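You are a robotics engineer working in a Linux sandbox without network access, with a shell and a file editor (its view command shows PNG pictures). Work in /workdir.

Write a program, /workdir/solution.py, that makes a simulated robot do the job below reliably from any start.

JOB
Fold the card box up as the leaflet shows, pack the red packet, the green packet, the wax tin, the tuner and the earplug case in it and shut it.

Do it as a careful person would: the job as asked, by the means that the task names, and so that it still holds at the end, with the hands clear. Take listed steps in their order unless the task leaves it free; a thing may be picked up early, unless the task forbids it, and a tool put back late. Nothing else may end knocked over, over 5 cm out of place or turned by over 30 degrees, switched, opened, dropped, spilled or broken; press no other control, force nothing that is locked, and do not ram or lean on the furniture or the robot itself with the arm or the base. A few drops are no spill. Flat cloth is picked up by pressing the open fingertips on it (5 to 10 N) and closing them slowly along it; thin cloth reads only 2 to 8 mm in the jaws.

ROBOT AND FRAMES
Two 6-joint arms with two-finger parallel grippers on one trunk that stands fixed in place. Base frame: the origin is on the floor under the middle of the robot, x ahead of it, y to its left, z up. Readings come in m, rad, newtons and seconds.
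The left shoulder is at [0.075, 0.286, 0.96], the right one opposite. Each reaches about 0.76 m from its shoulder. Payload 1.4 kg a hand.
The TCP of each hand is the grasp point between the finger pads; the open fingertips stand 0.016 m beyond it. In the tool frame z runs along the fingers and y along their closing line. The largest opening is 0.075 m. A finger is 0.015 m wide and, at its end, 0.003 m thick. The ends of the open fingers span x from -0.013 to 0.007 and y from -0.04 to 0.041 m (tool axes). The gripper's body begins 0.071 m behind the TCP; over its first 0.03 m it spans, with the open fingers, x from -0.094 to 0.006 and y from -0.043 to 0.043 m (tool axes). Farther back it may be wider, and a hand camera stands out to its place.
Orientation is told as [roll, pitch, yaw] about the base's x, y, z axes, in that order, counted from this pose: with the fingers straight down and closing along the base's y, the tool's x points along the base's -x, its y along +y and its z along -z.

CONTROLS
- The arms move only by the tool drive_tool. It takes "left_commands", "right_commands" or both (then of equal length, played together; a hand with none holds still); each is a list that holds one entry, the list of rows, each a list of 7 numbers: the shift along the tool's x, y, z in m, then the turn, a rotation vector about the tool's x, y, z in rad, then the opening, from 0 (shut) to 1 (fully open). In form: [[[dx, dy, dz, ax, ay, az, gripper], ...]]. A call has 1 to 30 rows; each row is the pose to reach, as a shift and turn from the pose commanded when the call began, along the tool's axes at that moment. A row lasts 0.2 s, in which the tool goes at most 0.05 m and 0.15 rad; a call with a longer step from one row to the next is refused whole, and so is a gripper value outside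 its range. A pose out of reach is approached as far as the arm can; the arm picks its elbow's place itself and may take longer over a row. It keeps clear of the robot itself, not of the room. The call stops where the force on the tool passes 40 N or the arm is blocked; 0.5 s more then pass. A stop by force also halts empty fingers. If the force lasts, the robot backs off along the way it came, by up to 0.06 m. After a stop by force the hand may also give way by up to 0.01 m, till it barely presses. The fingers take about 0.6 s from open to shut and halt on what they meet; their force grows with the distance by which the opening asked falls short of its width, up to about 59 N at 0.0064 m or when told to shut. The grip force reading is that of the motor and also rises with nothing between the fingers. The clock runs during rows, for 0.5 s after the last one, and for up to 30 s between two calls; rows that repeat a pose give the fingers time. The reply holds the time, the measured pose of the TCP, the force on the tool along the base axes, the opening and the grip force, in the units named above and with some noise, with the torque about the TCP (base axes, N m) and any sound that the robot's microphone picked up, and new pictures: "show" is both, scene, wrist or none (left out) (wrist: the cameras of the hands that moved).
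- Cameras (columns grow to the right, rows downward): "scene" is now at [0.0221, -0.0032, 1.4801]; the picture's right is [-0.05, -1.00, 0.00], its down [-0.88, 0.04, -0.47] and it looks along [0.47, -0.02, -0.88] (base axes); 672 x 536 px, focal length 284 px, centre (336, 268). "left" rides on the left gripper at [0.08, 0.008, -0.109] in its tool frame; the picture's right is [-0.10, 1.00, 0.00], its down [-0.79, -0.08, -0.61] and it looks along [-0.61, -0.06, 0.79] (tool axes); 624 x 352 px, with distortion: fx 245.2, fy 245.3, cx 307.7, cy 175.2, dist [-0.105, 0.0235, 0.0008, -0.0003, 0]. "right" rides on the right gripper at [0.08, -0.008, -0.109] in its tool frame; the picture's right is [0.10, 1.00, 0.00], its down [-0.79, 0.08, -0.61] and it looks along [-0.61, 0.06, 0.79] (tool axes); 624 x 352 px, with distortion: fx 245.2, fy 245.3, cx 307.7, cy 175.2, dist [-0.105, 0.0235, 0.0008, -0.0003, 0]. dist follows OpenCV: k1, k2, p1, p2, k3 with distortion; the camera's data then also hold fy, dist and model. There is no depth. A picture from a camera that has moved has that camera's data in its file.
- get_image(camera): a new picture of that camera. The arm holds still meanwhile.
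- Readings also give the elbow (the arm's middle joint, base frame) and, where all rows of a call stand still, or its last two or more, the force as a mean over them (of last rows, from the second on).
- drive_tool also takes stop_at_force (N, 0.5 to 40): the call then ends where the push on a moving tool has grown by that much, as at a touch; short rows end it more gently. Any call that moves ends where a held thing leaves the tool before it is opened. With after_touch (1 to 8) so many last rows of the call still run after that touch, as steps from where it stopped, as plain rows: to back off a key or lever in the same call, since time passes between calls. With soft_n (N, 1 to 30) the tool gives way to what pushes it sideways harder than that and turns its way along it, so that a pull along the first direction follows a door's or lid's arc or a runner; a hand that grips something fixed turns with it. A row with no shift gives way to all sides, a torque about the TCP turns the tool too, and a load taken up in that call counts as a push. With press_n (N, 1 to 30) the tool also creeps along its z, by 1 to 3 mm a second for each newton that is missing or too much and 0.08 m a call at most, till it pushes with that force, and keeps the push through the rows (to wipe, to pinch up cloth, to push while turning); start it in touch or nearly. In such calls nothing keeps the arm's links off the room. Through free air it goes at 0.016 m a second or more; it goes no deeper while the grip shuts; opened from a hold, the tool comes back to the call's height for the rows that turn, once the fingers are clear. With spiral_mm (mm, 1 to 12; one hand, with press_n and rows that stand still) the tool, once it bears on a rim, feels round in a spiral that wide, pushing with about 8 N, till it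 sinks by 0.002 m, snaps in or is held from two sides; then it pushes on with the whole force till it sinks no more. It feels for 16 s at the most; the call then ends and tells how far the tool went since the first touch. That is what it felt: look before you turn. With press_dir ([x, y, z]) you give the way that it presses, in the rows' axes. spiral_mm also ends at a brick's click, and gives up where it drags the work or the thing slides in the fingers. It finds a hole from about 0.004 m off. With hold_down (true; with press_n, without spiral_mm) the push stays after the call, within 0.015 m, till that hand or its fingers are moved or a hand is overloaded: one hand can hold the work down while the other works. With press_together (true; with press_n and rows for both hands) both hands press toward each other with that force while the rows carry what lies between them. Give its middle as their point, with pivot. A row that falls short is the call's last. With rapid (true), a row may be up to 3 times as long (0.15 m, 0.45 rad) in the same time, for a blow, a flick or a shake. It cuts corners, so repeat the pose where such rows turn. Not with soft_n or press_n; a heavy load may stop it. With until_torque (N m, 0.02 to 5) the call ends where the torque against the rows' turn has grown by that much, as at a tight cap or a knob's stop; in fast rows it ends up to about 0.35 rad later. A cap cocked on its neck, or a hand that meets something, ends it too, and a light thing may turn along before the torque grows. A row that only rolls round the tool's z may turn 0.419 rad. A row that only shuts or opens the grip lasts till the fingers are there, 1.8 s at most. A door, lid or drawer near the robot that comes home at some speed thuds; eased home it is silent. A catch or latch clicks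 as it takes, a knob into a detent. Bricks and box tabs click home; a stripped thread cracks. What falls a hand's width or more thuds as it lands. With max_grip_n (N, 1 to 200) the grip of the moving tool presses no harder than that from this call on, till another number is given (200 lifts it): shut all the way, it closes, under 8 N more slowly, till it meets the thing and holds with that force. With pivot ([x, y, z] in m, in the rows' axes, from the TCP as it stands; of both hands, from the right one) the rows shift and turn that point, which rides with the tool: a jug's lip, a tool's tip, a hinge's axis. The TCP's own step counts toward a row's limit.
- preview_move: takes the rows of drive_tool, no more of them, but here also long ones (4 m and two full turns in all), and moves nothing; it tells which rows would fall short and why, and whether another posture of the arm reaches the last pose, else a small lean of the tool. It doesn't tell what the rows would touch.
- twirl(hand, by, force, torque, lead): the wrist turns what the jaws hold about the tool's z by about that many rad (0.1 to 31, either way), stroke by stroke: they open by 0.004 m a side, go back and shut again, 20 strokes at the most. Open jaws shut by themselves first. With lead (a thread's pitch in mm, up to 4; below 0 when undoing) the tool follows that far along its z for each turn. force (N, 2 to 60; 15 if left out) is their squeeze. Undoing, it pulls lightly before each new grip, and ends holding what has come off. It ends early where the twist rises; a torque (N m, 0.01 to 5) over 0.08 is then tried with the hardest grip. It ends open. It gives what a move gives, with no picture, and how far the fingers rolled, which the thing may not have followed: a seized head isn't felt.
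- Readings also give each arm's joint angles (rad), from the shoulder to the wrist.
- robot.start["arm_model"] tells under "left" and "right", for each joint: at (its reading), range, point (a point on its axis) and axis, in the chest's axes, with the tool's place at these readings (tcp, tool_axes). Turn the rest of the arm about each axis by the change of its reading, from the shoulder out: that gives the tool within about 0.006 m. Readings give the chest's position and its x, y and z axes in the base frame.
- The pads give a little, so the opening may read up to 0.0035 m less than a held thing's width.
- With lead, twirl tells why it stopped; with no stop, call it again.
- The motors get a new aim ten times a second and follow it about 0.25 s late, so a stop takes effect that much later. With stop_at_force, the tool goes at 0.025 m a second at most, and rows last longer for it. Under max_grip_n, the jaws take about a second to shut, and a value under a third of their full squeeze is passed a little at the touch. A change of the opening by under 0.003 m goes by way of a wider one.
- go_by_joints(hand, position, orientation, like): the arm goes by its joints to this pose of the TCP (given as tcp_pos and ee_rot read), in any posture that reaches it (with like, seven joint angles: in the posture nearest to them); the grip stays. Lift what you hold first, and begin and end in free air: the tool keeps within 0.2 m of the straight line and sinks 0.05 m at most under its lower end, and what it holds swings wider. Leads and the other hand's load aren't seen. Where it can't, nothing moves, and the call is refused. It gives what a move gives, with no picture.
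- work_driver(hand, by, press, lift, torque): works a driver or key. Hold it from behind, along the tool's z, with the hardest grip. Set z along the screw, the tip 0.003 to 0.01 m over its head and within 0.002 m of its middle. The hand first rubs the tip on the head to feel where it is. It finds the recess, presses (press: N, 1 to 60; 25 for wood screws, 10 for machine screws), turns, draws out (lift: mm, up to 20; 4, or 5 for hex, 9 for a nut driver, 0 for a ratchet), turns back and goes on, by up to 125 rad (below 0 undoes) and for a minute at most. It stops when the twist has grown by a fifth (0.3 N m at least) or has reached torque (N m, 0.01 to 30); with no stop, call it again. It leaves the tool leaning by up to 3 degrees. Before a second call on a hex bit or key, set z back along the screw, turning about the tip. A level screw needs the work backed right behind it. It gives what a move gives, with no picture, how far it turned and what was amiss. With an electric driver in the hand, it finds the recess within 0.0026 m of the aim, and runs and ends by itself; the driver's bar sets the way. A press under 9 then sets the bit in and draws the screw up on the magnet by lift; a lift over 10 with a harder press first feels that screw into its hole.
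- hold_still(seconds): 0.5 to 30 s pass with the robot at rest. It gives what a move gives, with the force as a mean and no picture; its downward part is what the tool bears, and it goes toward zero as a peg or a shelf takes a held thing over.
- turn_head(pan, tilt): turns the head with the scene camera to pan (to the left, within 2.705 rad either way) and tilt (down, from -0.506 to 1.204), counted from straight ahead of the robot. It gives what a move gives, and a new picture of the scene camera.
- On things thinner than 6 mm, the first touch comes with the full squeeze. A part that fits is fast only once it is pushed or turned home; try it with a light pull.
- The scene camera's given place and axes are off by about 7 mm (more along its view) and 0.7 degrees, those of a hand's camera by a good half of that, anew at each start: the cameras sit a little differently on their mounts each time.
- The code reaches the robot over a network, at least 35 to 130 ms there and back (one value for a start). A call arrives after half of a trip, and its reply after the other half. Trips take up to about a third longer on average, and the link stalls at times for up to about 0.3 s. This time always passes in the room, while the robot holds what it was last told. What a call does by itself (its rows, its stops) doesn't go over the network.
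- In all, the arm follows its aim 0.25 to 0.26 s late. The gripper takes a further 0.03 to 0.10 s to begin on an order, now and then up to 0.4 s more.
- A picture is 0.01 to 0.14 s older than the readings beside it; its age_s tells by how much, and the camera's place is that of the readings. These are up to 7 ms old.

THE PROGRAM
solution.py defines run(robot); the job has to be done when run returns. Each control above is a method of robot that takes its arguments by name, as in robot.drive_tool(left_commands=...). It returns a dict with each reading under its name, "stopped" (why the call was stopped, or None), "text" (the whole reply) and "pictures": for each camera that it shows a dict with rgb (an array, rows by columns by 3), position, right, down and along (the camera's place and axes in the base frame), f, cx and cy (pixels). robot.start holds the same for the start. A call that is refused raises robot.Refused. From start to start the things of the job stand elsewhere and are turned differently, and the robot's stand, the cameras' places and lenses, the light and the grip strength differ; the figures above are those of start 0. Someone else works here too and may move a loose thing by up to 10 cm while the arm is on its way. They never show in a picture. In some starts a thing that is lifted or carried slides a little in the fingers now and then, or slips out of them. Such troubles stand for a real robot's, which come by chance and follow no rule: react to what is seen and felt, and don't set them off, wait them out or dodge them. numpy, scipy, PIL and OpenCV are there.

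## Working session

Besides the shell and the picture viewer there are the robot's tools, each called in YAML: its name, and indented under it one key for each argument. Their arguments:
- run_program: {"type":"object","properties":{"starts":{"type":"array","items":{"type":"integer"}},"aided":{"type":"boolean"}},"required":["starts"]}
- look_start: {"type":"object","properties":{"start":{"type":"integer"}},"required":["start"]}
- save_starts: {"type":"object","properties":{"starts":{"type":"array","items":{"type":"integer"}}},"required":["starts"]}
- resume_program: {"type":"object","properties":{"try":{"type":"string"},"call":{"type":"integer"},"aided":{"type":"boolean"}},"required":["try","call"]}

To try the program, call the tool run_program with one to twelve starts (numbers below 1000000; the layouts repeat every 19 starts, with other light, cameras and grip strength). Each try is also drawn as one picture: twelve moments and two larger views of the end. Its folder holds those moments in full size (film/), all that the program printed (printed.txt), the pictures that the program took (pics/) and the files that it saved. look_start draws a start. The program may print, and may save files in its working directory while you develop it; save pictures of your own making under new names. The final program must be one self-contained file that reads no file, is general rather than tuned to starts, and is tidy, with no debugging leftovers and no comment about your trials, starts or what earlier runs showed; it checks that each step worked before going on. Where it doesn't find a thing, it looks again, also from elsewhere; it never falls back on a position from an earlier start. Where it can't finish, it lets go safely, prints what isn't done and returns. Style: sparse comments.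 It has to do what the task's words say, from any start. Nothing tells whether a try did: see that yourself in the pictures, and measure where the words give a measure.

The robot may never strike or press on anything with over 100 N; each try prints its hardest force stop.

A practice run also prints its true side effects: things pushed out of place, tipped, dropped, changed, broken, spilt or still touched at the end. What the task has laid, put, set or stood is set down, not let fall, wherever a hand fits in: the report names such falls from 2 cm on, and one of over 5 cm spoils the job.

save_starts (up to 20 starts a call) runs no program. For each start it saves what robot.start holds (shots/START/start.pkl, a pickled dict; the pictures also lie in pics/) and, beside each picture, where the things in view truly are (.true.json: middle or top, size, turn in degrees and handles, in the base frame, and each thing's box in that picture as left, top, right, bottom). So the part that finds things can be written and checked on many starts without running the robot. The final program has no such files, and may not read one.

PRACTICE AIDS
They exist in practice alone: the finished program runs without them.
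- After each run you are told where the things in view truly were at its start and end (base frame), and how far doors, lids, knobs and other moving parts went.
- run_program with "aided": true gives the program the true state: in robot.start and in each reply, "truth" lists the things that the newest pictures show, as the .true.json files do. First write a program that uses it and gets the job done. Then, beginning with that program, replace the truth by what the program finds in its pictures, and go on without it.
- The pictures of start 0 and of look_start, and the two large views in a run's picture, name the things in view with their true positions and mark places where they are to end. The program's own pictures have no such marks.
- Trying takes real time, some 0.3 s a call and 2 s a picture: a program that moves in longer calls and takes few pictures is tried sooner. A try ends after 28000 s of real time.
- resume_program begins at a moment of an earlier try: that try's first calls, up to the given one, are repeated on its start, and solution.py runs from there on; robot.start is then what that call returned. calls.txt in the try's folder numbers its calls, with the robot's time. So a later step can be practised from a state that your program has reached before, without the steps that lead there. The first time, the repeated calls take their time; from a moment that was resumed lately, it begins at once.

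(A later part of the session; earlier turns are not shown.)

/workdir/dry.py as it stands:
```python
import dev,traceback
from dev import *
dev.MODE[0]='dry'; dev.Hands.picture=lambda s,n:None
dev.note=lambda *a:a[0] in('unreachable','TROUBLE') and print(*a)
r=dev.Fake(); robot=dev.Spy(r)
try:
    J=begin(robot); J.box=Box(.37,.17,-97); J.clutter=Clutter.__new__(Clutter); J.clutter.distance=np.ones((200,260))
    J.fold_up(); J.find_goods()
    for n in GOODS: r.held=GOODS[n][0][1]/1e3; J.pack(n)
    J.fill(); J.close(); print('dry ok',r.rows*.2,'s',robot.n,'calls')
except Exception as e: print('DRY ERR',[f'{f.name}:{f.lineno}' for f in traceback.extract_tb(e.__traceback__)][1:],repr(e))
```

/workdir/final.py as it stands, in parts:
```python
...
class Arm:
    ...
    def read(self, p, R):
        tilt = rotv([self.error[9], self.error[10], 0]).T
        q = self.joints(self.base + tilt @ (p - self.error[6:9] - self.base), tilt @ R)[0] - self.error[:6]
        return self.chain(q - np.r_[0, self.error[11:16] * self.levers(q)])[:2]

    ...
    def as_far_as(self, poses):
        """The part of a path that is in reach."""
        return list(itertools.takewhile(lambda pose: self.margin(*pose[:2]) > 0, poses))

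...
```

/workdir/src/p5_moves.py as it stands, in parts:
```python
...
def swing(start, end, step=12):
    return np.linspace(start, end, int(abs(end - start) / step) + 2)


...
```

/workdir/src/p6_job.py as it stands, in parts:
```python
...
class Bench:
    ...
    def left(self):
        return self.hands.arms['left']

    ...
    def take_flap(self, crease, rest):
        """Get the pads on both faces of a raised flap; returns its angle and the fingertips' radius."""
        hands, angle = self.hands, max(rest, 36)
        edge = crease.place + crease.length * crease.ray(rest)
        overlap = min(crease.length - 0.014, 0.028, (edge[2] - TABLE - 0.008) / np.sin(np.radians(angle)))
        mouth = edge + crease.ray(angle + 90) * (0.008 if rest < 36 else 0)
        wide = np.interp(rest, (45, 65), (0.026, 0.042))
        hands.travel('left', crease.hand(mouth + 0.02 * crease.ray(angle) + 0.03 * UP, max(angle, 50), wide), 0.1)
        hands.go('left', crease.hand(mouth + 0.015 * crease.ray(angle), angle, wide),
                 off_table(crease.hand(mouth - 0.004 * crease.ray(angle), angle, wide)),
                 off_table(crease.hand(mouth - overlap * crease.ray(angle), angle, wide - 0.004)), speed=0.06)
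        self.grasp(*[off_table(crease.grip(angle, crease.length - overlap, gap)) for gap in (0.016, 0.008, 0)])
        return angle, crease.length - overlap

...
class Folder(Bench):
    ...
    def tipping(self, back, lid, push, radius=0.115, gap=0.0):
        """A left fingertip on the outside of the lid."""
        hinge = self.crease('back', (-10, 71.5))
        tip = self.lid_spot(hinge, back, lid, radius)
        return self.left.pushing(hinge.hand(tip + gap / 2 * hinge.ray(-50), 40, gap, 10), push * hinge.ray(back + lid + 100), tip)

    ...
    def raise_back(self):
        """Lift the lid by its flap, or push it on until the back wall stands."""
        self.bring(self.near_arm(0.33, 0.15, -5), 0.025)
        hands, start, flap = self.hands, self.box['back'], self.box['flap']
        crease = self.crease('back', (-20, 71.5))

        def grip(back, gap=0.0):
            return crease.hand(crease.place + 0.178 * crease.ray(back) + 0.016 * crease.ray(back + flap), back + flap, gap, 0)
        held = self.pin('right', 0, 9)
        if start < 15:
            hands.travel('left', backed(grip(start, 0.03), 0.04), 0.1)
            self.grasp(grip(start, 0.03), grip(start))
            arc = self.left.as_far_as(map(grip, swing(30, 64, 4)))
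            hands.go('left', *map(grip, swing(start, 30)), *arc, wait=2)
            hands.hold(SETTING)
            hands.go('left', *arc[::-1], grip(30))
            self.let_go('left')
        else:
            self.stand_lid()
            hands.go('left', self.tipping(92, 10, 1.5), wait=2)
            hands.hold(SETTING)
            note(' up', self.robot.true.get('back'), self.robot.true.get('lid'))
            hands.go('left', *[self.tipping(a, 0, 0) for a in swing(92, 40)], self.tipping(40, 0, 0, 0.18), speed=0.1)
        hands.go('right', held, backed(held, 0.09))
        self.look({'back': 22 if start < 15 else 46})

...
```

```bash
cd /workdir && cat src/p7_goods.py src/p8_main.py src/p5_moves.py
```

```text
# length and width of each thing to pack, and its place in the box (mm)
GOODS = {'red packet': ((56, 40), (-40, 30)), 'green packet': ((50, 34), (36, 32)), 'wax tin': ((44, 44), (2, -28)),
         'tuner': ((48, 30), (54, -27)), 'earplug case': ((40, 40), (-53, -30))}
TALL, FOOT = 0.019, TABLE + 0.004


class Thing:
    """One of the goods, lying flat."""

    def __init__(self, name, place, yaw, score=0.0):
        self.name, self.place, self.yaw, self.score = name, vec(*place[:2], FOOT), yaw, score
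        self.size, self.round = vec(*GOODS[name][0]) / 1000, name == 'wax tin'

    def outline(self, height=TALL):
        a = np.linspace(0, 2 * np.pi, 32, endpoint=False)
        ring = np.c_[np.cos(a), np.sin(a)]
        ring /= np.linalg.norm(ring, 2 if self.round else 10, axis=1, keepdims=True)
        return self.place + height * UP + (ring * self.size / 2) @ rz(self.yaw)[:, :2].T

    def grip(self, heading, lean, gap):
        R = rz(heading) @ ry(-lean) @ DOWN
        return self.place + (0.0045 + 0.0001 * lean) * UP - FINGERTIP * R[:, 2], R, gap

    def lies_in(self, box):
        x, y, _ = ((self.outline() - box.at(0, 2, 0)) @ rz(box['yaw'])).T
        return np.abs(x).max() < 0.088 and np.abs(y).max() < 0.071


def slot(box, name):
    return Thing(name, box.at(*GOODS[name][1], 0), box['yaw'])


def table_colour(view):
    grid = np.mgrid[0.3:0.7:0.01, -0.5:0.5:0.01, TABLE:TABLE + 1].reshape(3, -1).T
    pixels = view.project(grid)
    return np.median(sample(view.rgb, pixels)[view.sees(pixels)], 0)


def likeness(view, grey, name):
    """How much of a thing's colour each pixel has, and the levels that may part it from its surroundings."""
    r, g, b = np.moveaxis(np.log((view.rgb + 10) / (grey + 10)), 2, 0)
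    return {'red packet': (r - g - np.maximum(0, g - b), (0.05, 0.2, 0.35)),
            'green packet': (g - r + np.minimum(0.15, g - b) + np.minimum(0, g + 0.45) / 2, (0.05, 0.15, 0.3)),
            'wax tin': (g - b - np.maximum(0, np.abs(r - g - 0.12) - 0.08), (0.3, 0.45, 0.6)),
            'tuner': (-np.maximum(r, b) - np.maximum(0, r - b), np.arange(0.25, 1.1, 0.1)),
            'earplug case': (np.minimum(r, b) - np.abs(r - g) - np.maximum(0, r - b), (-0.3, -0.15, 0, 0.15, 0.3))}[name]


def find_tray(view):
    low = vec(0.2, -0.6)
    blue = cv2.blur(view.plan(np.where(view.hidden > 0, -0.1, -view.brown), low, (0.8, 0.3), 0.01, TABLE), (15, 15))
    return low + 0.01 * vec(*cv2.minMaxLoc(blue)[3][::-1])


def stencils(eye, thing, step, half):
    """Weights for a plan view: for the thing's colour, against that colour round it, and for its edges."""
    masks = np.zeros((2, 2 * half + 1, 2 * half + 1), np.float32)
    for mask, heights in zip(masks, ([TALL], [TALL, 0])):
        rays = np.vstack([thing.outline(height) for height in heights]) - eye
        corners = (eye + rays * (FOOT + TALL - eye[2]) / rays[:, 2:] - thing.place)[:, 1::-1]
        cv2.fillConvexPoly(mask, cv2.convexHull(np.int32((corners / step + half) * 16)), 1, shift=4)
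    ring = cv2.dilate(masks[1], np.ones((13, 13))) - masks[1]
    v, u = np.gradient(cv2.GaussianBlur(masks.sum(0), (0, 0), 0.9))
    slope = np.hypot(u, v) + 1e-9
    if thing.name == 'tuner':
        # Its display may glare, so its rim and sides count most.
        masks[0] -= 0.8 * (cv2.distanceTransform(np.uint8(masks[0]), cv2.DIST_L2, 3) * step > 0.005)
    return masks[0] / masks[0].sum() - 1.5 * ring / ring.sum(), np.dstack([u * u - v * v, 2 * u * v]) / slope[..., None] / slope.sum()


def match_thing(view, colour, levels, thing, reach, step, turn, by_edges):
    """For each place within reach of a thing: that place, how well the thing fits there, and at which yaw."""
    half, yaws, scores = int(0.066 / step), np.arange(0, 1 if thing.round else 180, turn), []
    low = thing.place[:2] - reach - half * step
    plan, shade = (view.plan(image, low, 2 * thing.place[:2] - low, step, FOOT + TALL) for image in (colour, view.shade))
    field = edge_field(shade) * np.isfinite(plan)[..., None]
    plans = [np.float32(np.nan_to_num(np.clip(0.5 + 6 * (plan - level), 0, 1), nan=0.4)) for level in levels]
    for yaw in yaws:
        area, edges = stencils(view.eye, Thing(thing.name, thing.place, yaw), step, half)
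        scores.append(np.max([cv2.matchTemplate(plan, area, cv2.TM_CCORR) for plan in plans], 0)
                      + by_edges * cv2.matchTemplate(field, edges, cv2.TM_CCORR))
    return low + step * (np.moveaxis(np.indices(scores[0].shape), 0, -1) + half), np.max(scores, 0), yaws[np.argmax(scores, 0)]


def nearest(places, spots):
    return np.min([np.linalg.norm(places - spot[:2], axis=-1) for spot in (vec(9, 9), *spots)], 0)


def find_thing(view, grey, thing, reach, likely, occupied=()):
    """Seek a thing by colour and shape within reach of its place, first of all near the likely spots."""
    colour, levels = likeness(view, grey, thing.name)
    colour[view.hidden > 0] = colour[[0, -1]] = colour[:, [0, -1]] = np.nan
    places, scores, _ = match_thing(view, colour, levels, thing, reach, 0.003, 20, 0.7)
    handicap = np.interp(nearest(places, likely), (0.09, 0.35), (0, 0.35))
    scores, found = (scores - handicap) * (nearest(places, occupied) > 0.022), []
    while len(found) < 4 and scores.max() > 0.3:
        rough = np.unravel_index(scores.argmax(), scores.shape)
        near, fits, yaws = match_thing(view, colour, levels, Thing(thing.name, places[rough], 0), 0.026, 0.001, 4, 2)
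        fits *= nearest(near, occupied) > 0.022
        fine = np.unravel_index(fits.argmax(), fits.shape)
        found.append(Thing(thing.name, near[fine], yaws[fine], fits[fine] - handicap[rough]))
        scores[(np.linalg.norm(places - places[rough], axis=2) < 0.035) | (scores < scores[rough] - 0.35)] = 0
    return max((thing for thing in found if thing.score > 0.6), key=lambda thing: thing.score, default=None)


def clearance(arm, pose, tops):
    """How far a hand that comes down to a pose stays from things with these top edges."""
    p, R, gap = pose
    fingers = np.array([[x, s * (gap / 2 + 0.003 + 0.2 * up), FINGERTIP - up] for up in np.arange(0, 0.062, 0.005)
                        for x in np.linspace(0.006, -0.007 - 0.85 * up, 4) for s in (1, -1)])
    parts = np.vstack([np.c_[fingers @ R.T + p, np.zeros(len(fingers))], arm.spheres(*pose)[[2, 4, 6, 9, 11, 13, 17]]])
    off = parts[:, None, :3] - tops
    off[..., 2] = np.maximum(0, off[..., 2])
    return (np.linalg.norm(off, axis=2).min(1) - parts[:, 3]).min()


def box_tops(box):
    frames = ((box.frame(name), e[:, :3]) for name, e in EDGES.items())
    points = np.vstack([points @ R.T + p for (p, R), points in frames])
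    return points[points[:, 2] > TABLE + 0.025]


def carrying_path(arm, box, thing, goal, pick, put):
    """Hand poses from one grip to the other, low over the table and just over the box's walls."""
    ends = [vec(*at.place[:2], wrap(heading - arm.bearing(at.place)), lean) for at, (heading, lean) in ((thing, pick), (goal, put))]
    path = []
    for t in np.linspace(0, 1, 13):
        x, y, turn, lean = ends[0] + t * (ends[1] - ends[0])
        at = Thing(thing.name, (x + max(0, 0.38 - x) * np.sin(np.pi * t) * min(1, abs(ends[1][1] - ends[0][1]) / 0.2), y), 0)
        outside = (np.abs((at.place - box.at(0, 0, 0)) @ rz(box['yaw']))[:2] - [0.093, 0.073]).max()
        path.append(raised(at.grip(arm.bearing(at.place) + turn, lean, 0), np.interp(outside, (0.06, 0.1), (0.057, 0.034))))
    return path


def plan_packing(arm, box, thing, others, closing):
    """Choose a grip, with its closing line near the given one if any, a carrying path and the pose to let go in."""
    goal = slot(box, thing.name)
    tops = np.vstack([box_tops(box), *(other.outline() for other in others)])

    @functools.cache
    def merit(at, turn, lean, gap):
        pose = at.grip(at.yaw + turn, lean, gap)
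        ease = min(arm.ease(pose), arm.ease(raised(pose, 0.05)))
        return ease if ease < 0 else min(ease, clearance(arm, pose, tops) / 0.005)
    options = []
    for turn, to, lean, less in itertools.product(range(0, 360, 30 if thing.round else 90), (0, 90), range(0, 51, 5), range(0, 21, 5)):
        width = thing.size[int(turn % 180 == 0)]
        if less <= lean:
            merits = merit(thing, turn, lean, width + 0.016), merit(goal, to, lean - less, width + 0.007)
            cost = 0.003 * lean + 0.02 * less + 30 * (width - thing.size[1]) + 0.3 * (to == 0)
            options.append((min(merits) + 0.2 * max(merits) - cost + 0.2 * rz(thing.yaw + turn)[:, 1] @ closing,
                            width, (thing.yaw + turn, lean), (goal.yaw + to, lean - less)))
    for score, width, pick, put in sorted(options, reverse=True)[:40]:
        path = [thing.grip(*pick, width + 0.016), *carrying_path(arm, box, thing, goal, pick, put), goal.grip(*put, width + 0.007)]
        if min(map(arm.ease, path)) > 0:
            PLAN[:] = [round(float(score), 2), float(width), *np.round([wrap(pick[0] - arm.bearing(thing.place)), pick[1], *put]).tolist()]  #DEV
            return path[0], path[1:-1], path[-1]
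    raise Trouble(f'the {thing.name} is out of reach')


PLAINLY = 1.15


class Job(Folder):
    """The whole job: folding, packing and shutting."""

    def __init__(self, robot):
        super().__init__(robot)
        self.goods, self.grey, self.taken, self.packed = {}, {}, set(), set()

    def prepare(self):
        self.find_flat()
        self.learn_arm('left')
        self.lay_blank()
        self.learn_arm('right')

    def seek(self, camera, things, reach):
        view = self.hands.picture(camera)
        if camera not in self.grey:
            self.grey[camera] = table_colour(view)
        likely = find_tray(view) if camera == 'scene' else things[0].place
        names = [thing.name for thing in things]
        known, found = [other for name, other in self.goods.items() if name not in names], []
        for thing in things:
            found.append(find_thing(view, self.grey[camera], thing, reach, [likely] + [self.box.place] * (thing.name in self.taken),
                                    [other.place for other in known + found if other and other.score > PLAINLY]))
        return found

    def record(self, name, thing):
        """A thing counts as packed at its own place in the box, or after many attempts anywhere in it."""
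        self.goods[name] = thing
        self.packed.discard(name)
        if thing and name in self.taken:
            astray = np.linalg.norm(thing.place - slot(self.box, name).place)
            if astray < 0.018 or self.further[name] > 4 and thing.lies_in(self.box):
                self.packed.add(name)

    def find_goods(self):
        """Find the goods with the head's camera; the right hand's camera looks round for any that it misses."""
        self.hands.park('right', aside=True)
        for name, thing in zip(GOODS, self.seek('scene', [Thing(name, (0.48, -0.12), 0) for name in GOODS], vec(0.28, 0.42))):
            # The walls hide packed things in part, so only a plain sighting counts for those.
            if name not in self.packed or thing and thing.score > PLAINLY:
                self.record(name, thing)
        for place in (self.box.at(0, -30, 0), (0.45, -0.08), (0.52, -0.3), (0.35, -0.2)):
            missing = [Thing(name, place, 0) for name in GOODS if not self.goods[name]]
            if missing:
                note('missing', [thing.name for thing in missing])
                with contextlib.suppress(Trouble):
                    self.hands.travel('right', raised(missing[0].grip(self.right.bearing(place), 25, OPENING), 0.12), 0.14, wait=2)
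                    for thing in filter(None, self.seek('right', missing, 0.17)):
                        self.record(thing.name, thing)

    def approach(self, name):
        """Bring the right hand over a thing, following it with that hand's camera; returns the plan for it."""
        hands, thing = self.hands, self.goods[name]
        others = [other for other in self.goods.values() if other not in (None, thing)]
        for looks in range(5):
            if thing is None or looks and thing.score < 1.1 - 0.1 * self.further[name]:
                raise Trouble('it is not to be seen')
            p, R, _ = hands.aim('right')
            grip, path, put = plan_packing(self.right, self.box, thing, others, R[:, 1] * looks)
            note(' ', name[:5], thing.score, thing.place[:2] * 1e3, thing.yaw, PLAN)
            above = opened(raised(grip, 0.055), OPENING)
            if np.linalg.norm(above[0] - p) < 0.025 and np.linalg.norm(rotvec(R.T @ above[1])) < 0.6:
                return grip, path, put
            hands.travel('right', above, wait=2)
            thing, = self.seek('right', [thing], 0.12)
        raise Trouble('it does not stay in one place')

    def pack(self, name):
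        """Take one thing with the right hand and set it down in the box."""
        self.further[name] += 1
        hands, (grip, path, put) = self.hands, self.approach(name)
        hands.go('right', raised(grip, 0.05))
        hands.settle('right', raised(grip, 0.02), 0.002)
        hands.go('right', opened(hands.settle('right', grip, 0.002), 0), max_grip_n=25, wait=6)
        note('  grip', hands.gap('right') * 1e3, hands.squeeze('right'), (hands.pose('right')[0] - grip[0]) * 1e3)
        width = hands.gap('right')
        if width < 0.012 or self.further[name] < 4 and abs(width - grip[2] + 0.017) > 0.005:
            raise Trouble('it is not between the fingers')
        self.taken.add(name)
        hands.settle('right', path[0], 0.004, carrying=True)
        hands.go('right', *path[1:], speed=0.07, wait=1, carrying=True)
        hands.settle('right', opened(raised(put, 0.021), 0), 0.002, carrying=True)
        down = hands.settle('right', opened(raised(put, -0.001), 0), 0.003, carrying=True)
        note('  put', hands.gap('right') * 1e3, (hands.pose('right')[0] - put[0]) * 1e3)
        if hands.gap('right') < width - 0.008:
            raise Trouble('it slipped out of the fingers')
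        laid = Thing(name, slot(self.box, name).place + hands.pose('right')[0] - put[0], self.box['yaw'])
        hands.go('right', opened(down, put[2]), wait=4)
        hands.go('right', raised(put, 0.02), raised(put, 0.06), speed=0.08)
        self.look({})
        self.record(name, laid)
        self.find_goods()

    def recover(self):
        super().recover()
        if self.goods and not self.working:
            self.find_goods()

    def fill(self):
        self.find_goods()
        for name in [*GOODS] * 2:
            self.achieve(f'packing the {name}', [], lambda: name in self.packed, lambda: self.pack(name))

    def close(self):
        self.achieve('shutting the lid', ['back', 'lid', 'flap'], lambda: self.box['back'] + self.box['lid'] > 174, self.shut, 4)


def run(robot):
    job = Job(robot)
    stages = {'laying out the blank': job.prepare, 'folding the box up': job.fold_up, 'packing': job.fill, 'shutting': job.close}
    try:
        for name, stage in list(stages.items()):
            stage()
            del stages[name]
        print('The box is folded, packed and shut.')
    except Exception as reason:
        job.hands.withdraw()
        print(f"Gave up at: {reason}. Not done: {', '.join(stages)}.")


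def tool_axes(fingers, closing):
    return np.c_[cross(closing, fingers), closing, fingers]


def tip_pose(tips, fingers, closing, gap):
    return tips - FINGERTIP * fingers, tool_axes(fingers, closing), gap


def raised(pose, by):
    return pose[0] + by * UP, pose[1], pose[2]


def backed(pose, by):
    return pose[0] - by * pose[1][:, 2], pose[1], pose[2]


def opened(pose, gap):
    return pose[0], pose[1], gap


def off_table(pose):
    p, R, gap = pose
    lowest = p[2] + FINGERTIP * R[2, 2] - 0.007 * abs(R[2, 0]) - (gap / 2 + 0.003) * abs(R[2, 1])
    return raised(pose, max(0, TABLE + 0.002 - lowest))


def swing(start, end, step=12):
    return np.linspace(start, end, int(abs(end - start) / step) + 2)


class Crease:
    """Poses of a hand at one spot of a crease whose parent panel lies on the table."""

    def __init__(self, arm, box, name, spot, length):
        p, R = box.frame()
        self.arm, self.length, self.inset = arm, length, 0.0
        self.place, self.way = p + R @ vec(*spot, 0) / 1000, R @ PANELS[name][2]
        self.flip = np.sign(cross(UP, self.way) @ (arm.base - self.place))
        self.slant = max(range(0, 31, 5), key=lambda slant: min(
            0.15, *(arm.margin(*self.hand(self.place + r * self.ray(a), a, 0, slant)[:2]) for a, r in ((36, 0.06), (150, 0.02)))))

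    def ray(self, angle):
        return np.cos(np.radians(angle)) * self.way + np.sin(np.radians(angle)) * UP

    def hand(self, tips, angle, gap, slant=None):
        slant = np.radians(self.slant if slant is None else slant)
        back = np.cos(slant) * self.ray(angle) + np.sin(slant) * self.flip * cross(UP, self.way)
        return tip_pose(tips, -back, self.flip * self.ray(angle - 90), gap)

    def pinch(self, angle, press, spare=0.0):
        """One fingertip presses just inside the crease, the other is at the flap's edge."""
        sink = 0.00015 * press * UP
        inner = self.place - max(self.inset, 0.002 + min(spare, 0.005)) * self.way + CARD / 2 * UP - sink
        outer = self.place + (self.length + spare) * self.ray(angle) + CARD / 2 * self.ray(angle - 90) - 0.67 * sink
        tilt = np.degrees(np.arcsin(unit(outer - inner)[2]))
        return self.arm.pushing(self.hand((inner + outer) / 2, 90 + tilt, np.linalg.norm(outer - inner), 0), -press * UP, inner)

    def grip(self, angle, radius, gap=0.0):
        """The pads on both faces of the flap."""
        return self.hand(self.place + radius * self.ray(angle), angle, gap)


def carried(pose, box, places):
    """The poses of a hand that slides the box through places given as x, y and yaw."""
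    p, R, gap = pose
    path, last = [], vec(box['x'], box['y'], box['yaw'])
    for place in places:
        for x, y, yaw in np.linspace(last, place, len(swing(last[2], place[2])))[1:]:
            turn = rz(yaw - box['yaw'])
            path.append((vec(x, y, TABLE) + turn @ (p - box.at(0, 0, 0)), turn @ R, gap))
        last = place
    return path


def station(arm, spot, bearing, radius, yaw):
    """The box's place that has a spot of it at a bearing and radius from an arm, turned by yaw from that bearing."""
    centre = arm.root + rz(bearing) @ vec(radius, 0, 0) - rz(bearing + yaw) @ vec(*spot, 0) / 1000
    return vec(centre[0], centre[1], bearing + yaw)


def on_inner_wall(crease, front, top, inner, reach, off=0.0):
    total = front + top + inner
    return (crease.place + 0.045 * crease.ray(front) + 0.007 * crease.ray(front + top)
            + reach * crease.ray(total) + off * crease.ray(total - 90))


def sprung(angle):
    """Where a crease comes to rest after it was bent this far."""
    return max(0, 0.58 * angle - 8)
```

```bash
cd /workdir && cat runs/097_start59/log.txt | cut -c1-220 | head -170
```

```text
flat 0.83 [ 419.6  111.6 -111.7] 1.91
cal left 8 1.53 off [ 0.1  0.2 -0.2 -8.4 -0.5  3.7] base [-58.4  -0.5   6.5] sag [ 1.7  3.2 10.1 12.6 18.8] cam [-4.5 -3.9  8.1]
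cal left 11 1.41 off [ 0.1  0.1  0.1 -8.5 -0.6  3.8] base [-57.6  -1.    5.9] sag [ 1.8  2.4 10.  15.1 19.7] cam [-4.1 -3.5  7.6]
flat 0.85 [ 419.5  111.5 -111.7] 3.07
plan 14.92
flat 0.84 [ 461.9  194.8 -127.1] 4.15
plan 12.54
flat 0.84 [ 413.1  115.1 -110.6] 2.88
plan 11.65
flat 0.84 [ 430.5  216.7 -108.2] 2.94
plan 9.94
flat 0.68 [ 357.8   81.6 -110.6] 1.97
plan 2.46
flat 0.71 [ 388.   281.8 -104. ] 2.14
plan 2.36
flat 0.72 [341.3  76.6 -88.4] 1.46
plan 1.46
flat 0.71 [335.5 155.5 -95.4] 0.65
cal right 9 0.87 off [-0.4  0.4 -0.5 -0.4 -0.6 -0.8] base [-26.1  -7.5   2.9] sag [0.6 1.4 5.5 9.  4.4] cam [-5.  2.  3.]
cal right 11 0.85 off [-0.4  0.5 -0.4 -0.5 -0.6 -0.8] base [-26.4  -7.5   3.9] sag [0.5 1.2 5.7 9.9 1.1] cam [-5.   2.   3.3]
flat 0.71 [335.5 155.6 -95.4] 0.65
@90 left side
 lift 32.5 22
  > x=358 y=162 yaw=-95 ls=4
@107 left side
 lift 21.25 33
  > 
@119 left side
 lift 32.5 20
  > ls=6
@134 left side
 lift 55.0 40
  > ls=26
@149 left side
 bent 138.5
  > ls=83
@160 right side
  > x=327 y=276 yaw=-111
 lift 55.0 41
  > rs=22 ?rs24
@186 right side
TROUBLE the card is not between the fingers ['fold_flap:169', 'take_flap:155', 'grasp:142']
  > rs=17
@196 right side
TROUBLE the card is not between the fingers ['fold_flap:169', 'take_flap:155', 'grasp:142']
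  > 
@206 right side
TROUBLE the card is not between the fingers ['fold_flap:169', 'take_flap:155', 'grasp:142']
  > 
@216 right side
 bent 81.9
  > y=284 rs=41
@226 right side
 bent 138.5
  > x=335 rs=83
@237 right front ear
  > x=317 y=193 yaw=9
 swung 127.4
  > rfe=76 rs=73 ?rfe76
@255 left front ear
 swung 126.8
  > x=328 y=206 lfe=72 ls=70 ?lfe75
@264 bending the top of the front wall
TROUBLE a move fell short ['curl_front:267', 'bring:216', 'slide_box:194']
  > 
@275 bending the top of the front wall
unreachable (4, 5, array([446.6, 306.6, 794.1]), array([  6.3,  49.6,  79.3,  68.1,  91.7, -95.5]))
TROUBLE the left hand cannot reach ['bring:216', 'slide_box:200', 'let_go:160']
  > x=347 y=309 yaw=-11
@287 bending the top of the front wall
 lift 38.5 20
  >  ?top-2
@302 bending the top of the front wall
 lift 29.0 33
  > top=2 ?top-2
@314 bending the top of the front wall
 lift 48.0 45
  > inner=10 ?top10
 curled 108.4 25.2 8
  > inner=14 top=63 ?top67
@344 locking the front wall
 lift 55.0 42
  > front=23 ?front23
@359 locking the front wall
  > x=326 y=171 yaw=-19
 held y=192 yaw=-25 rfe=89 inner=19 top=73 front=83 rs=85 lfe=89 ls=85
 squeezed 9.0 y=177 yaw=-18 inner=109 front=90 rs=88 ls=89
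  > inner=98 top=81 ?front90 ?inner97
@401 locking the front wall
  > inner=89 top=90 !top-8
@408 flap
  > x=376 y=128 yaw=11 !top-8
 lift 55.0 33
  > flap=22 !top-8
@432 flap
 bent 83.7
  > flap=42 !top-8
@442 flap
 bent 118.9
  > flap=70 !top-8
@453 right wing
  > x=515 y=232 yaw=91
 lift 55.0 33
  > rw=23
@479 right wing
 bent 83.6
  > rw=42
@489 right wing
 bent 150.0
  > y=223 rw=90
@500 left wing
  > x=538 y=211 yaw=71
 lift 55.0 33
  > lw=22
@526 left wing
TROUBLE the card is not between the fingers ['fold_flap:169', 'take_flap:155', 'grasp:142']
  > lw=17 !lw+7
@536 left wing
TROUBLE the card is not between the fingers ['fold_flap:169', 'take_flap:155', 'grasp:142']
  >  !lw+6
@546 left wing
TROUBLE the card is not between the fingers ['fold_flap:169', 'take_flap:155', 'grasp:142']
  >  !lw+6
@556 left wing
TROUBLE the card is not between the fingers ['fold_flap:169', 'take_flap:155', 'grasp:142']
  >  !lw+6
@566 left wing
 bent 81.7
  > lw=41
@576 left wing
 bent 150.2
  > lw=90
@587 right back ear
  > x=432 y=185 yaw=2
  > x=322 y=175 yaw=-66 rs=91 !top-8 !inner+8
 swung 148.2
  > y=168 rbe=89 !top-8 ?rbe91
@613 left back ear
 swung 162.0
  > lbe=97 !top-8
@623 back
  > y=150 yaw=-6 !top-8
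  > back=24 !top-9
@646 back
 up 90.5 8.5
unreachable (15, 16, array([316.6, 394.6, 875.1]), array([-38.1,  37.6,  94.9,  80. ,  48.6, -52.2]))
TROUBLE the left hand cannot reach ['achieve:32', '<lambda>:472', 'raise_back:426']
  > y=28 yaw=2 back=46 !x+4 !top-8 !inner+8 !rw+18 !lw-28
@665 packing the red packet
  red p 1.73 [ 451. -265.] 100 [1.17, 0.04, -86.0, 10.0, 89.0, 10.0]
  red p 1.7 [ 451. -268.] 96 [1.37, 0.04, -89.0, 10.0, 89.0, 10.0]
  grip 39.6 22.7 [-0.   0.1 -0.2]
  put 39.6 [-0.9  0.1 -1.5]
  >  !top-8 !inner+8 !lw-28
  seen [-36.2  29. ] 1.65 true [-35.   30.2   0. ] -91.0
@690 packing the green packet
  green 1.39 [ 438. -177.] 100 [1.17, 0.034, -98.0, 10.0, 92.0, 10.0]
  green 1.31 [ 438. -180.] 96 [1.37, 0.034, -101.0, 10.0, 92.0, 10.0]
  grip 33.5 23.0 [-0.1  0.1 -0.8]
  put 33.5 [ 1.  -0.1  0.8]
  >  !top-8 !inner+8 !lw-28
  seen [37.7 32. ] 1.69 true [39.1 31.7  0. ] -90.0
@712 packing the wax tin
  wax t 1.97 [ 520. -257.] 0 [1.2, 0.044, -66.0, 0.0, 91.0, 0.0]
  wax t 1.89 [ 520. -258.] 0 [1.4, 0.044, -66.0, 0.0, 91.0, 0.0]
  grip 43.1 22.5 [-0.9 -1.1 -1.8]
  put 43.1 [ 0.5  1.1 -0.7]
  >  !top-8 !inner+8 !lw-28
  seen [  2.5 -27.5] 1.65 true [  3.1 -26.1   0. ] -113.0
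@735 packing the tuner
```

```bash
cd /workdir && python - <<'E'
import re
s=open('src/p6_job.py').read()
s=s.replace("(0.008 if rest < 36 else 0)","(0.005 if rest < 36 else 0)")
old="""            hands.go('left', *[self.tipping(a, 0, 0) for a in swing(92, 40)], self.tipping(40, 0, 0, 0.18), speed=0.1)
"""
new="""            away = [self.tipping(a, 0, 0) for a in swing(92, 40)] + [self.tipping(40, 0, 0, r) for r in (0.14, 0.155, 0.17, 0.18)]
            hands.go('left', *self.left.as_far_as(away), speed=0.1)
"""
assert old in s
s=s.replace(old,new)
open('src/p6_job.py','w').write(s)
E
python dry.py 2>&1 | tail -3; cat build.py; cat S.sh; cat dev.py | head -150
```

```text
ROOM 0.001 left 3 ['fold_flap:179', 'let_go:160']
dry ok 681.6 s 372 calls
import glob,re,sys,ast
out=[]
for f in sorted(glob.glob('/workdir/src/p*.py')):
    out+=[l for l in open(f) if not re.match(r'\s*(note|mark)\(',l) and '#DEV' not in l]
s=''.join(out); ast.parse(s)
assert not re.search(r'\b(note|mark|trace)\(|PLAN\b|robot\.(true|news)',s)
open(sys.argv[1] if sys.argv[1:] else '/workdir/solution.py','w').write(s); print(len(out),'lines',max(map(len,out)))
for d in $(ls -d /workdir/runs/* | tail -${1:-1}); do echo "== $(basename $d): $(grep '^@' $d/log.txt | cut -d' ' -f2- | sed -E 's/packing the //; s/ the (top of the )?front wall//' | uniq -c | awk '{n=$1; $1=""; k=substr($0,2); e=1; if(k~/side|bending|^back/) e=2; if(k~/flap|wing|locking/) e=3; if(n!=e) printf "%s x%d, ",k,n}') flats $(grep -c ^flat $d/log.txt)"; grep -E 'TROUBLE|ERR|unreach|missing' $d/log.txt | sed -E 's/  +/ /g; s/the force on the tool passed its limit a?/FORCE/' | cut -c1-150 | uniq -c | head -8; echo $(grep '  seen' $d/log.txt | sed -E 's/.*true//; s/\.[0-9]? */ /g; s/ +/ /g; s/\[ /[/; s/ \]/]/') '|' $(tail -3 $d/log.txt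 | grep -v ERR); done
"""dev harness: loads src/*.py into one namespace, with logging"""
import glob, pickle, os, time, traceback
os.environ.setdefault('OPENBLAS_NUM_THREADS','1')
import numpy as np
np.set_printoptions(suppress=True,precision=1,linewidth=250)
_log=None; T0=time.time()
def note(*a):
    global _log
    a=[round(float(x),2) if isinstance(x,(float,np.floating)) else x for x in a]
    if os.getcwd()=='/workdir': print(*a); return
    if _log is None: _log=open('log.txt','w')
    print(*a,file=_log,flush=True)
for f in sorted(glob.glob('/workdir/src/p*.py')): exec(compile(open(f).read(),f,'exec'))
SHORT={'left wing':'lw','right wing':'rw','right front ear':'rfe','left front ear':'lfe','right back ear':'rbe','left back ear':'lbe','right side':'rs','left side':'ls'}
MINE={'wall top':'top','inner wall':'inner','front wall':'front','back wall':'back','lid flap':'flap','left lid wing':'left wing','right lid wing':'right wing'}
class Spy:
    """wraps the robot: counts calls and keeps the truth"""
    gauge=None; zt=(0,0)
    def __init__(s,robot):
        s.robot=robot; s.start=robot.start; s.Refused=robot.Refused; s.n=0; s.hist=[]; s.true={}; s.seen={}; s.shown={}; s.things={}; s.take(robot.start)
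    def take(s,r):
        for t in r.get('truth',[]):
            s.things[t['name']]=t
            if t['name']=='card box': s.true.update(x=t['centre'][0],y=t['centre'][1],yaw=t['yaw']); s.zt=(t['centre'][2]*1e3-721.5,t['tilt'])
            elif 'now' in t: n=t['name'][9:]; n=MINE.get(n,n); s.true[n]=t['now']; s.seen[n]=s.n
    def news(s):
        o=[]; d=dict(s.true)
        if 'x' in d: d.update(x=d['x']*1e3,y=d['y']*1e3,z=s.zt[0],tilt=s.zt[1])
        for k,v in d.items():
            if abs(v-s.shown.get(k,0))>(6 if k in 'xy' else 2.1): s.shown[k]=v; o.append(f"{SHORT.get(k,k)}={v:.0f}")
        return ' '.join(o)
    def setgauge(s,box): s.gauge=(vec(s.true['x'],s.true['y'],0),vec(box['x'],box['y'],0),box['yaw']-s.true['yaw'])
    def box(s):
        b=Box(**s.true)
        if s.gauge is None: return b
        a,c,d=s.gauge;p=c+rz(d)@(vec(b['x'],b['y'],0)-a)
        return b.changed(dict(x=p[0],y=p[1],yaw=b['yaw']+d))
    def __getattr__(s,k):
        def f(**kw):
            s.n+=1; r=getattr(s.robot,k)(**kw); s.take(r); return r
        return f
JOB=[]; MODE=['true']; _tr=None
_drive=Hands.drive
def drive(s,rows,options):
    global _tr
    try: return _drive(s,rows,options)
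    finally:
        if MODE[0]!='dry' and JOB and JOB[0].box:
            r=s.reply; b=JOB[0].box; Y=rz(b['yaw']); o=[]; f=lambda v,k: ','.join(f'{x:.{k}f}' for x in v)
            extra=[l[:160] for l in r['text'].split('\n') if l and not l.startswith(('left_','right_','t:','chest','head','left joints','right joints','stops so'))]
            for h in rows:
                p,R=s.pose(h); o.append(f"{h[0]}({f((p+R[:,2]*FINGERTIP-b.at(0,0,0))@Y*1e3,0)}) e({f((p-s.aim(h)[0])@Y*1e3,0)}) F({f(r[h+'_wrist_force']@Y,0)}) g{s.gap(h)*1e3:.1f}/{s.squeeze(h):.0f}")
            _tr=_tr or [open('trace.txt','w'),{}]; old=s.robot.shown; s.robot.shown=_tr[1]
            print(s.robot.n,where()[-1],*o,s.robot.news(),*extra,file=_tr[0],flush=True); s.robot.shown=old
Hands.drive=drive
def trace(e): return [f'{f.name}:{f.lineno}' for f in traceback.extract_tb(e.__traceback__) if f.filename[-12:-10]!='p2' and '/src/' in f.filename][-3:]
def where(): return [f'{f.name}:{f.lineno}' for f in traceback.extract_stack() if any(k in f.filename for k in('p4_','p6','p7','p8','exp'))]
def mark(J,what):
    if MODE[0]=='dry': return
    R=J.robot
    if R.gauge is None and 'x' in R.true: R.setgauge(J.box)
    pickle.dump(({k:v for k,v in J.hands.__dict__.items() if k not in('robot','reply')},{k:v for k,v in J.__dict__.items() if k not in('robot','hands')},(R.true,R.gauge,R.things)),open(f'state{R.n}.pkl','wb'))
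    note(f'@{R.n}',what.replace('folding the ',''))
def begin(robot,run=None,n=0):
    if run: robot.start={**robot.start,'pictures':pickle.load(open('/workdir/shots/0/start.pkl','rb'))['pictures']}
    J=Job(robot); JOB[:]=[J]
    if run:
        h,j,(true,robot.gauge,things)=pickle.load(open(glob.glob(f'/workdir/runs/{run}')[0]+f'/state{n}.pkl','rb'))
        J.hands.__dict__.update(h); J.__dict__.update(j); robot.true={**true,**robot.true}; robot.things={**things,**robot.things}; robot.n=n; robot.news()
        if MODE[0]=='dry': robot.robot.at={h:(*J.hands.sent[h],J.hands.opening[h]) for h in J.hands.sent}; J.hands.reply=robot.robot.reply()
    return J
_look=Bench.look; _watch=Bench.watch
def watch(s):
    views=_watch(s)
    if MODE[0]!='dry':
        R=s.robot
        pickle.dump(dict(views=[dict(png=cv2.imencode('.png',s.hands.shots[k]['rgb'])[1],meta={a:b for a,b in s.hands.shots[k].items() if a!='rgb'},eye=v.eye,axes=v.axes,hidden=np.packbits(v.hidden>0)) for k,v in zip(('scene','right','left'),views)],
            prior=LOOK[0],changes=LOOK[1],true=R.box().state if R.true else None,fresh=[k for k,n in R.seen.items() if n>R.n-4],things=R.things,gauge=R.gauge),open(f'look{R.n:03d}.pkl','wb'))
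    LOOK[2:]=[views]; return views
Bench.watch=watch; LOOK=[None,None]
_picture=Hands.picture
def picture(s,name):
    v=Hands.last=_picture(s,name); Hands.shots[name]=s.reply['pictures'][name]; return v
Hands.picture=picture; Hands.shots={}
def look(s,changes=None,**k):
    R=s.robot; LOOK[:]=[s.box.state,changes]; old=s.box
    if MODE[0]=='dry':
        s.watch(); s.expect(changes or {})
        if s.box['front']>50: s.hands.clicks=2
        return
    if MODE[0]=='eye': _look(s,changes,**k)
    else:
        views=s.watch(); R.true.update({k:v for k,v in (changes or {}).items() if R.seen.get(k,0)<R.n-6})
        s.box=refine(views[:1],R.box(),{'x':.01,'y':.01,'yaw':3},(4,3,2))
    if R.true:
        t=R.box(); d={k:(s.box[k]-t[k])*(1e3 if k in 'xy' else 1) for k in t.state if k in PLACE or R.seen.get(k,0)>R.n-4}
        note('  >',R.news(),*[f'!{SHORT.get(k,k)}{v:+.0f}' for k,v in d.items() if abs(v)>(2.5 if k in PLACE else 5)],*[f'?{SHORT.get(k,k)}{s.box[k]:.0f}' for k in changes or {} if k not in d])
    else: note('  >',*[f"{SHORT.get(k,k)}={v*(1e3 if k in 'xy' else 1):.0f}" for k,v in s.box.state.items() if abs(v-old[k])>(.008 if k in 'xy' else 4)])
Bench.look=look
_seek=Job.seek
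def seek(s,camera,things,reach):
    if MODE[0]=='dry': return things if camera!='scene' else [Thing(t.name,s.box.at(*GOODS[t.name][1],0) if t.name in DONE else (.45+.05*i,-.3+.07*(i%2)),85,1.5) for i,t in enumerate(things)]
    found=_seek(s,camera,things,reach); R=s.robot; v=Hands.last; k=camera
    pickle.dump(dict(views=[dict(png=cv2.imencode('.png',s.hands.shots[k]['rgb'])[1],meta={a:b for a,b in s.hands.shots[k].items() if a!='rgb'},eye=v.eye,axes=v.axes,hidden=np.packbits(v.hidden>0))],camera=k,asked=things,found=found,reach=reach,grey=s.grey[k],box=s.box.state,things=R.things),open(f'seek{R.n:03d}.pkl','wb'))
    return found
Job.seek=seek; DONE=set(); _pack=Job.pack
def pack(s,name):
    DONE.add(name); _pack(s,name); R=s.robot; t=s.goods[name]
    if MODE[0]!='dry':
        note('  seen',t and ((t.place-s.box.at(0,0,0))@rz(s.box['yaw']))[:2]*1e3,t and t.score,*(['true',((vec(*R.things[name]['centre'])-vec(R.true['x'],R.true['y'],.732))@rz(R.true['yaw']))*1e3,R.things[name].get('yaw',0)-R.true['yaw']] if name in R.things else []))
Job.pack=pack
class Fake:
    class Refused(Exception): pass
    def __init__(s):
        s.at={h:(vec(.3,y,.9),DOWN,.075) for h,y in(('left',.4),('right',-.4))}; s.start=s.reply(); s.rows=0; s.arms={h:Arm(h) for h in s.at}
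        s.start['pictures']=pickle.load(open('/workdir/shots/0/start.pkl','rb'))['pictures']; s.held=.002
    def reply(s):
        r={'text':'','stopped':None}
        for h,(p,R,g) in s.at.items(): r.update({h+'_tcp_pos':p-getattr(s,'lag',0)*(h=='right'),h+'_ee_rot':Rotation.from_matrix(R@DOWN).as_euler('xyz'),h+'_finger_gap':.05 if abs(g-.02)<1e-6 else g if g>1e-6 else s.held,h+'_gripper_force':0,h+'_wrist_force':np.zeros(3)})
        return r
    def drive_tool(s,**k):
        rows={h:k.get(h+'_commands',[[]])[0] for h in s.at}; at0=dict(s.at); m=(1,); near=(1,)
        for i in range(max(map(len,rows.values()))):
            s.rows+=1
            for h,(p,R,g) in at0.items():
                if rows[h]:
                    r=rows[h][i]; s.at[h]=(p+R@r[:3],R@rotv(r[3:6]),r[6]*.075)
                    if s.at[h][0][2]>.728: m=min(m,(round(s.arms[h].room(*s.at[h]),3),h,i))
            a,b=(s.arms[h].spheres(*s.at[h]) for h in s.at); d=(np.linalg.norm(a[:,None,:3]-b[None,:,:3],axis=2)-a[:,None,3]-b[None,:,3]); near=min(near,(round(d.min(),3),*map(int,np.unravel_index(d.argmin(),d.shape)),i))
        if 'swing(rest + 2' in ''.join(traceback.format_stack()[:-1]): s.lag=rz(JOB[0].box['yaw'])@vec(0,.03,.04)
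        else: s.lag=0
        if m[0]<.002: print('ROOM',*m,where()[-2:])
        if near[0]<.02: print('NEAR',*near,where()[-2:])
        return s.reply()
    def hold_still(s,**k): return s.reply()
    def go_by_joints(s,**k): return s.reply()
```

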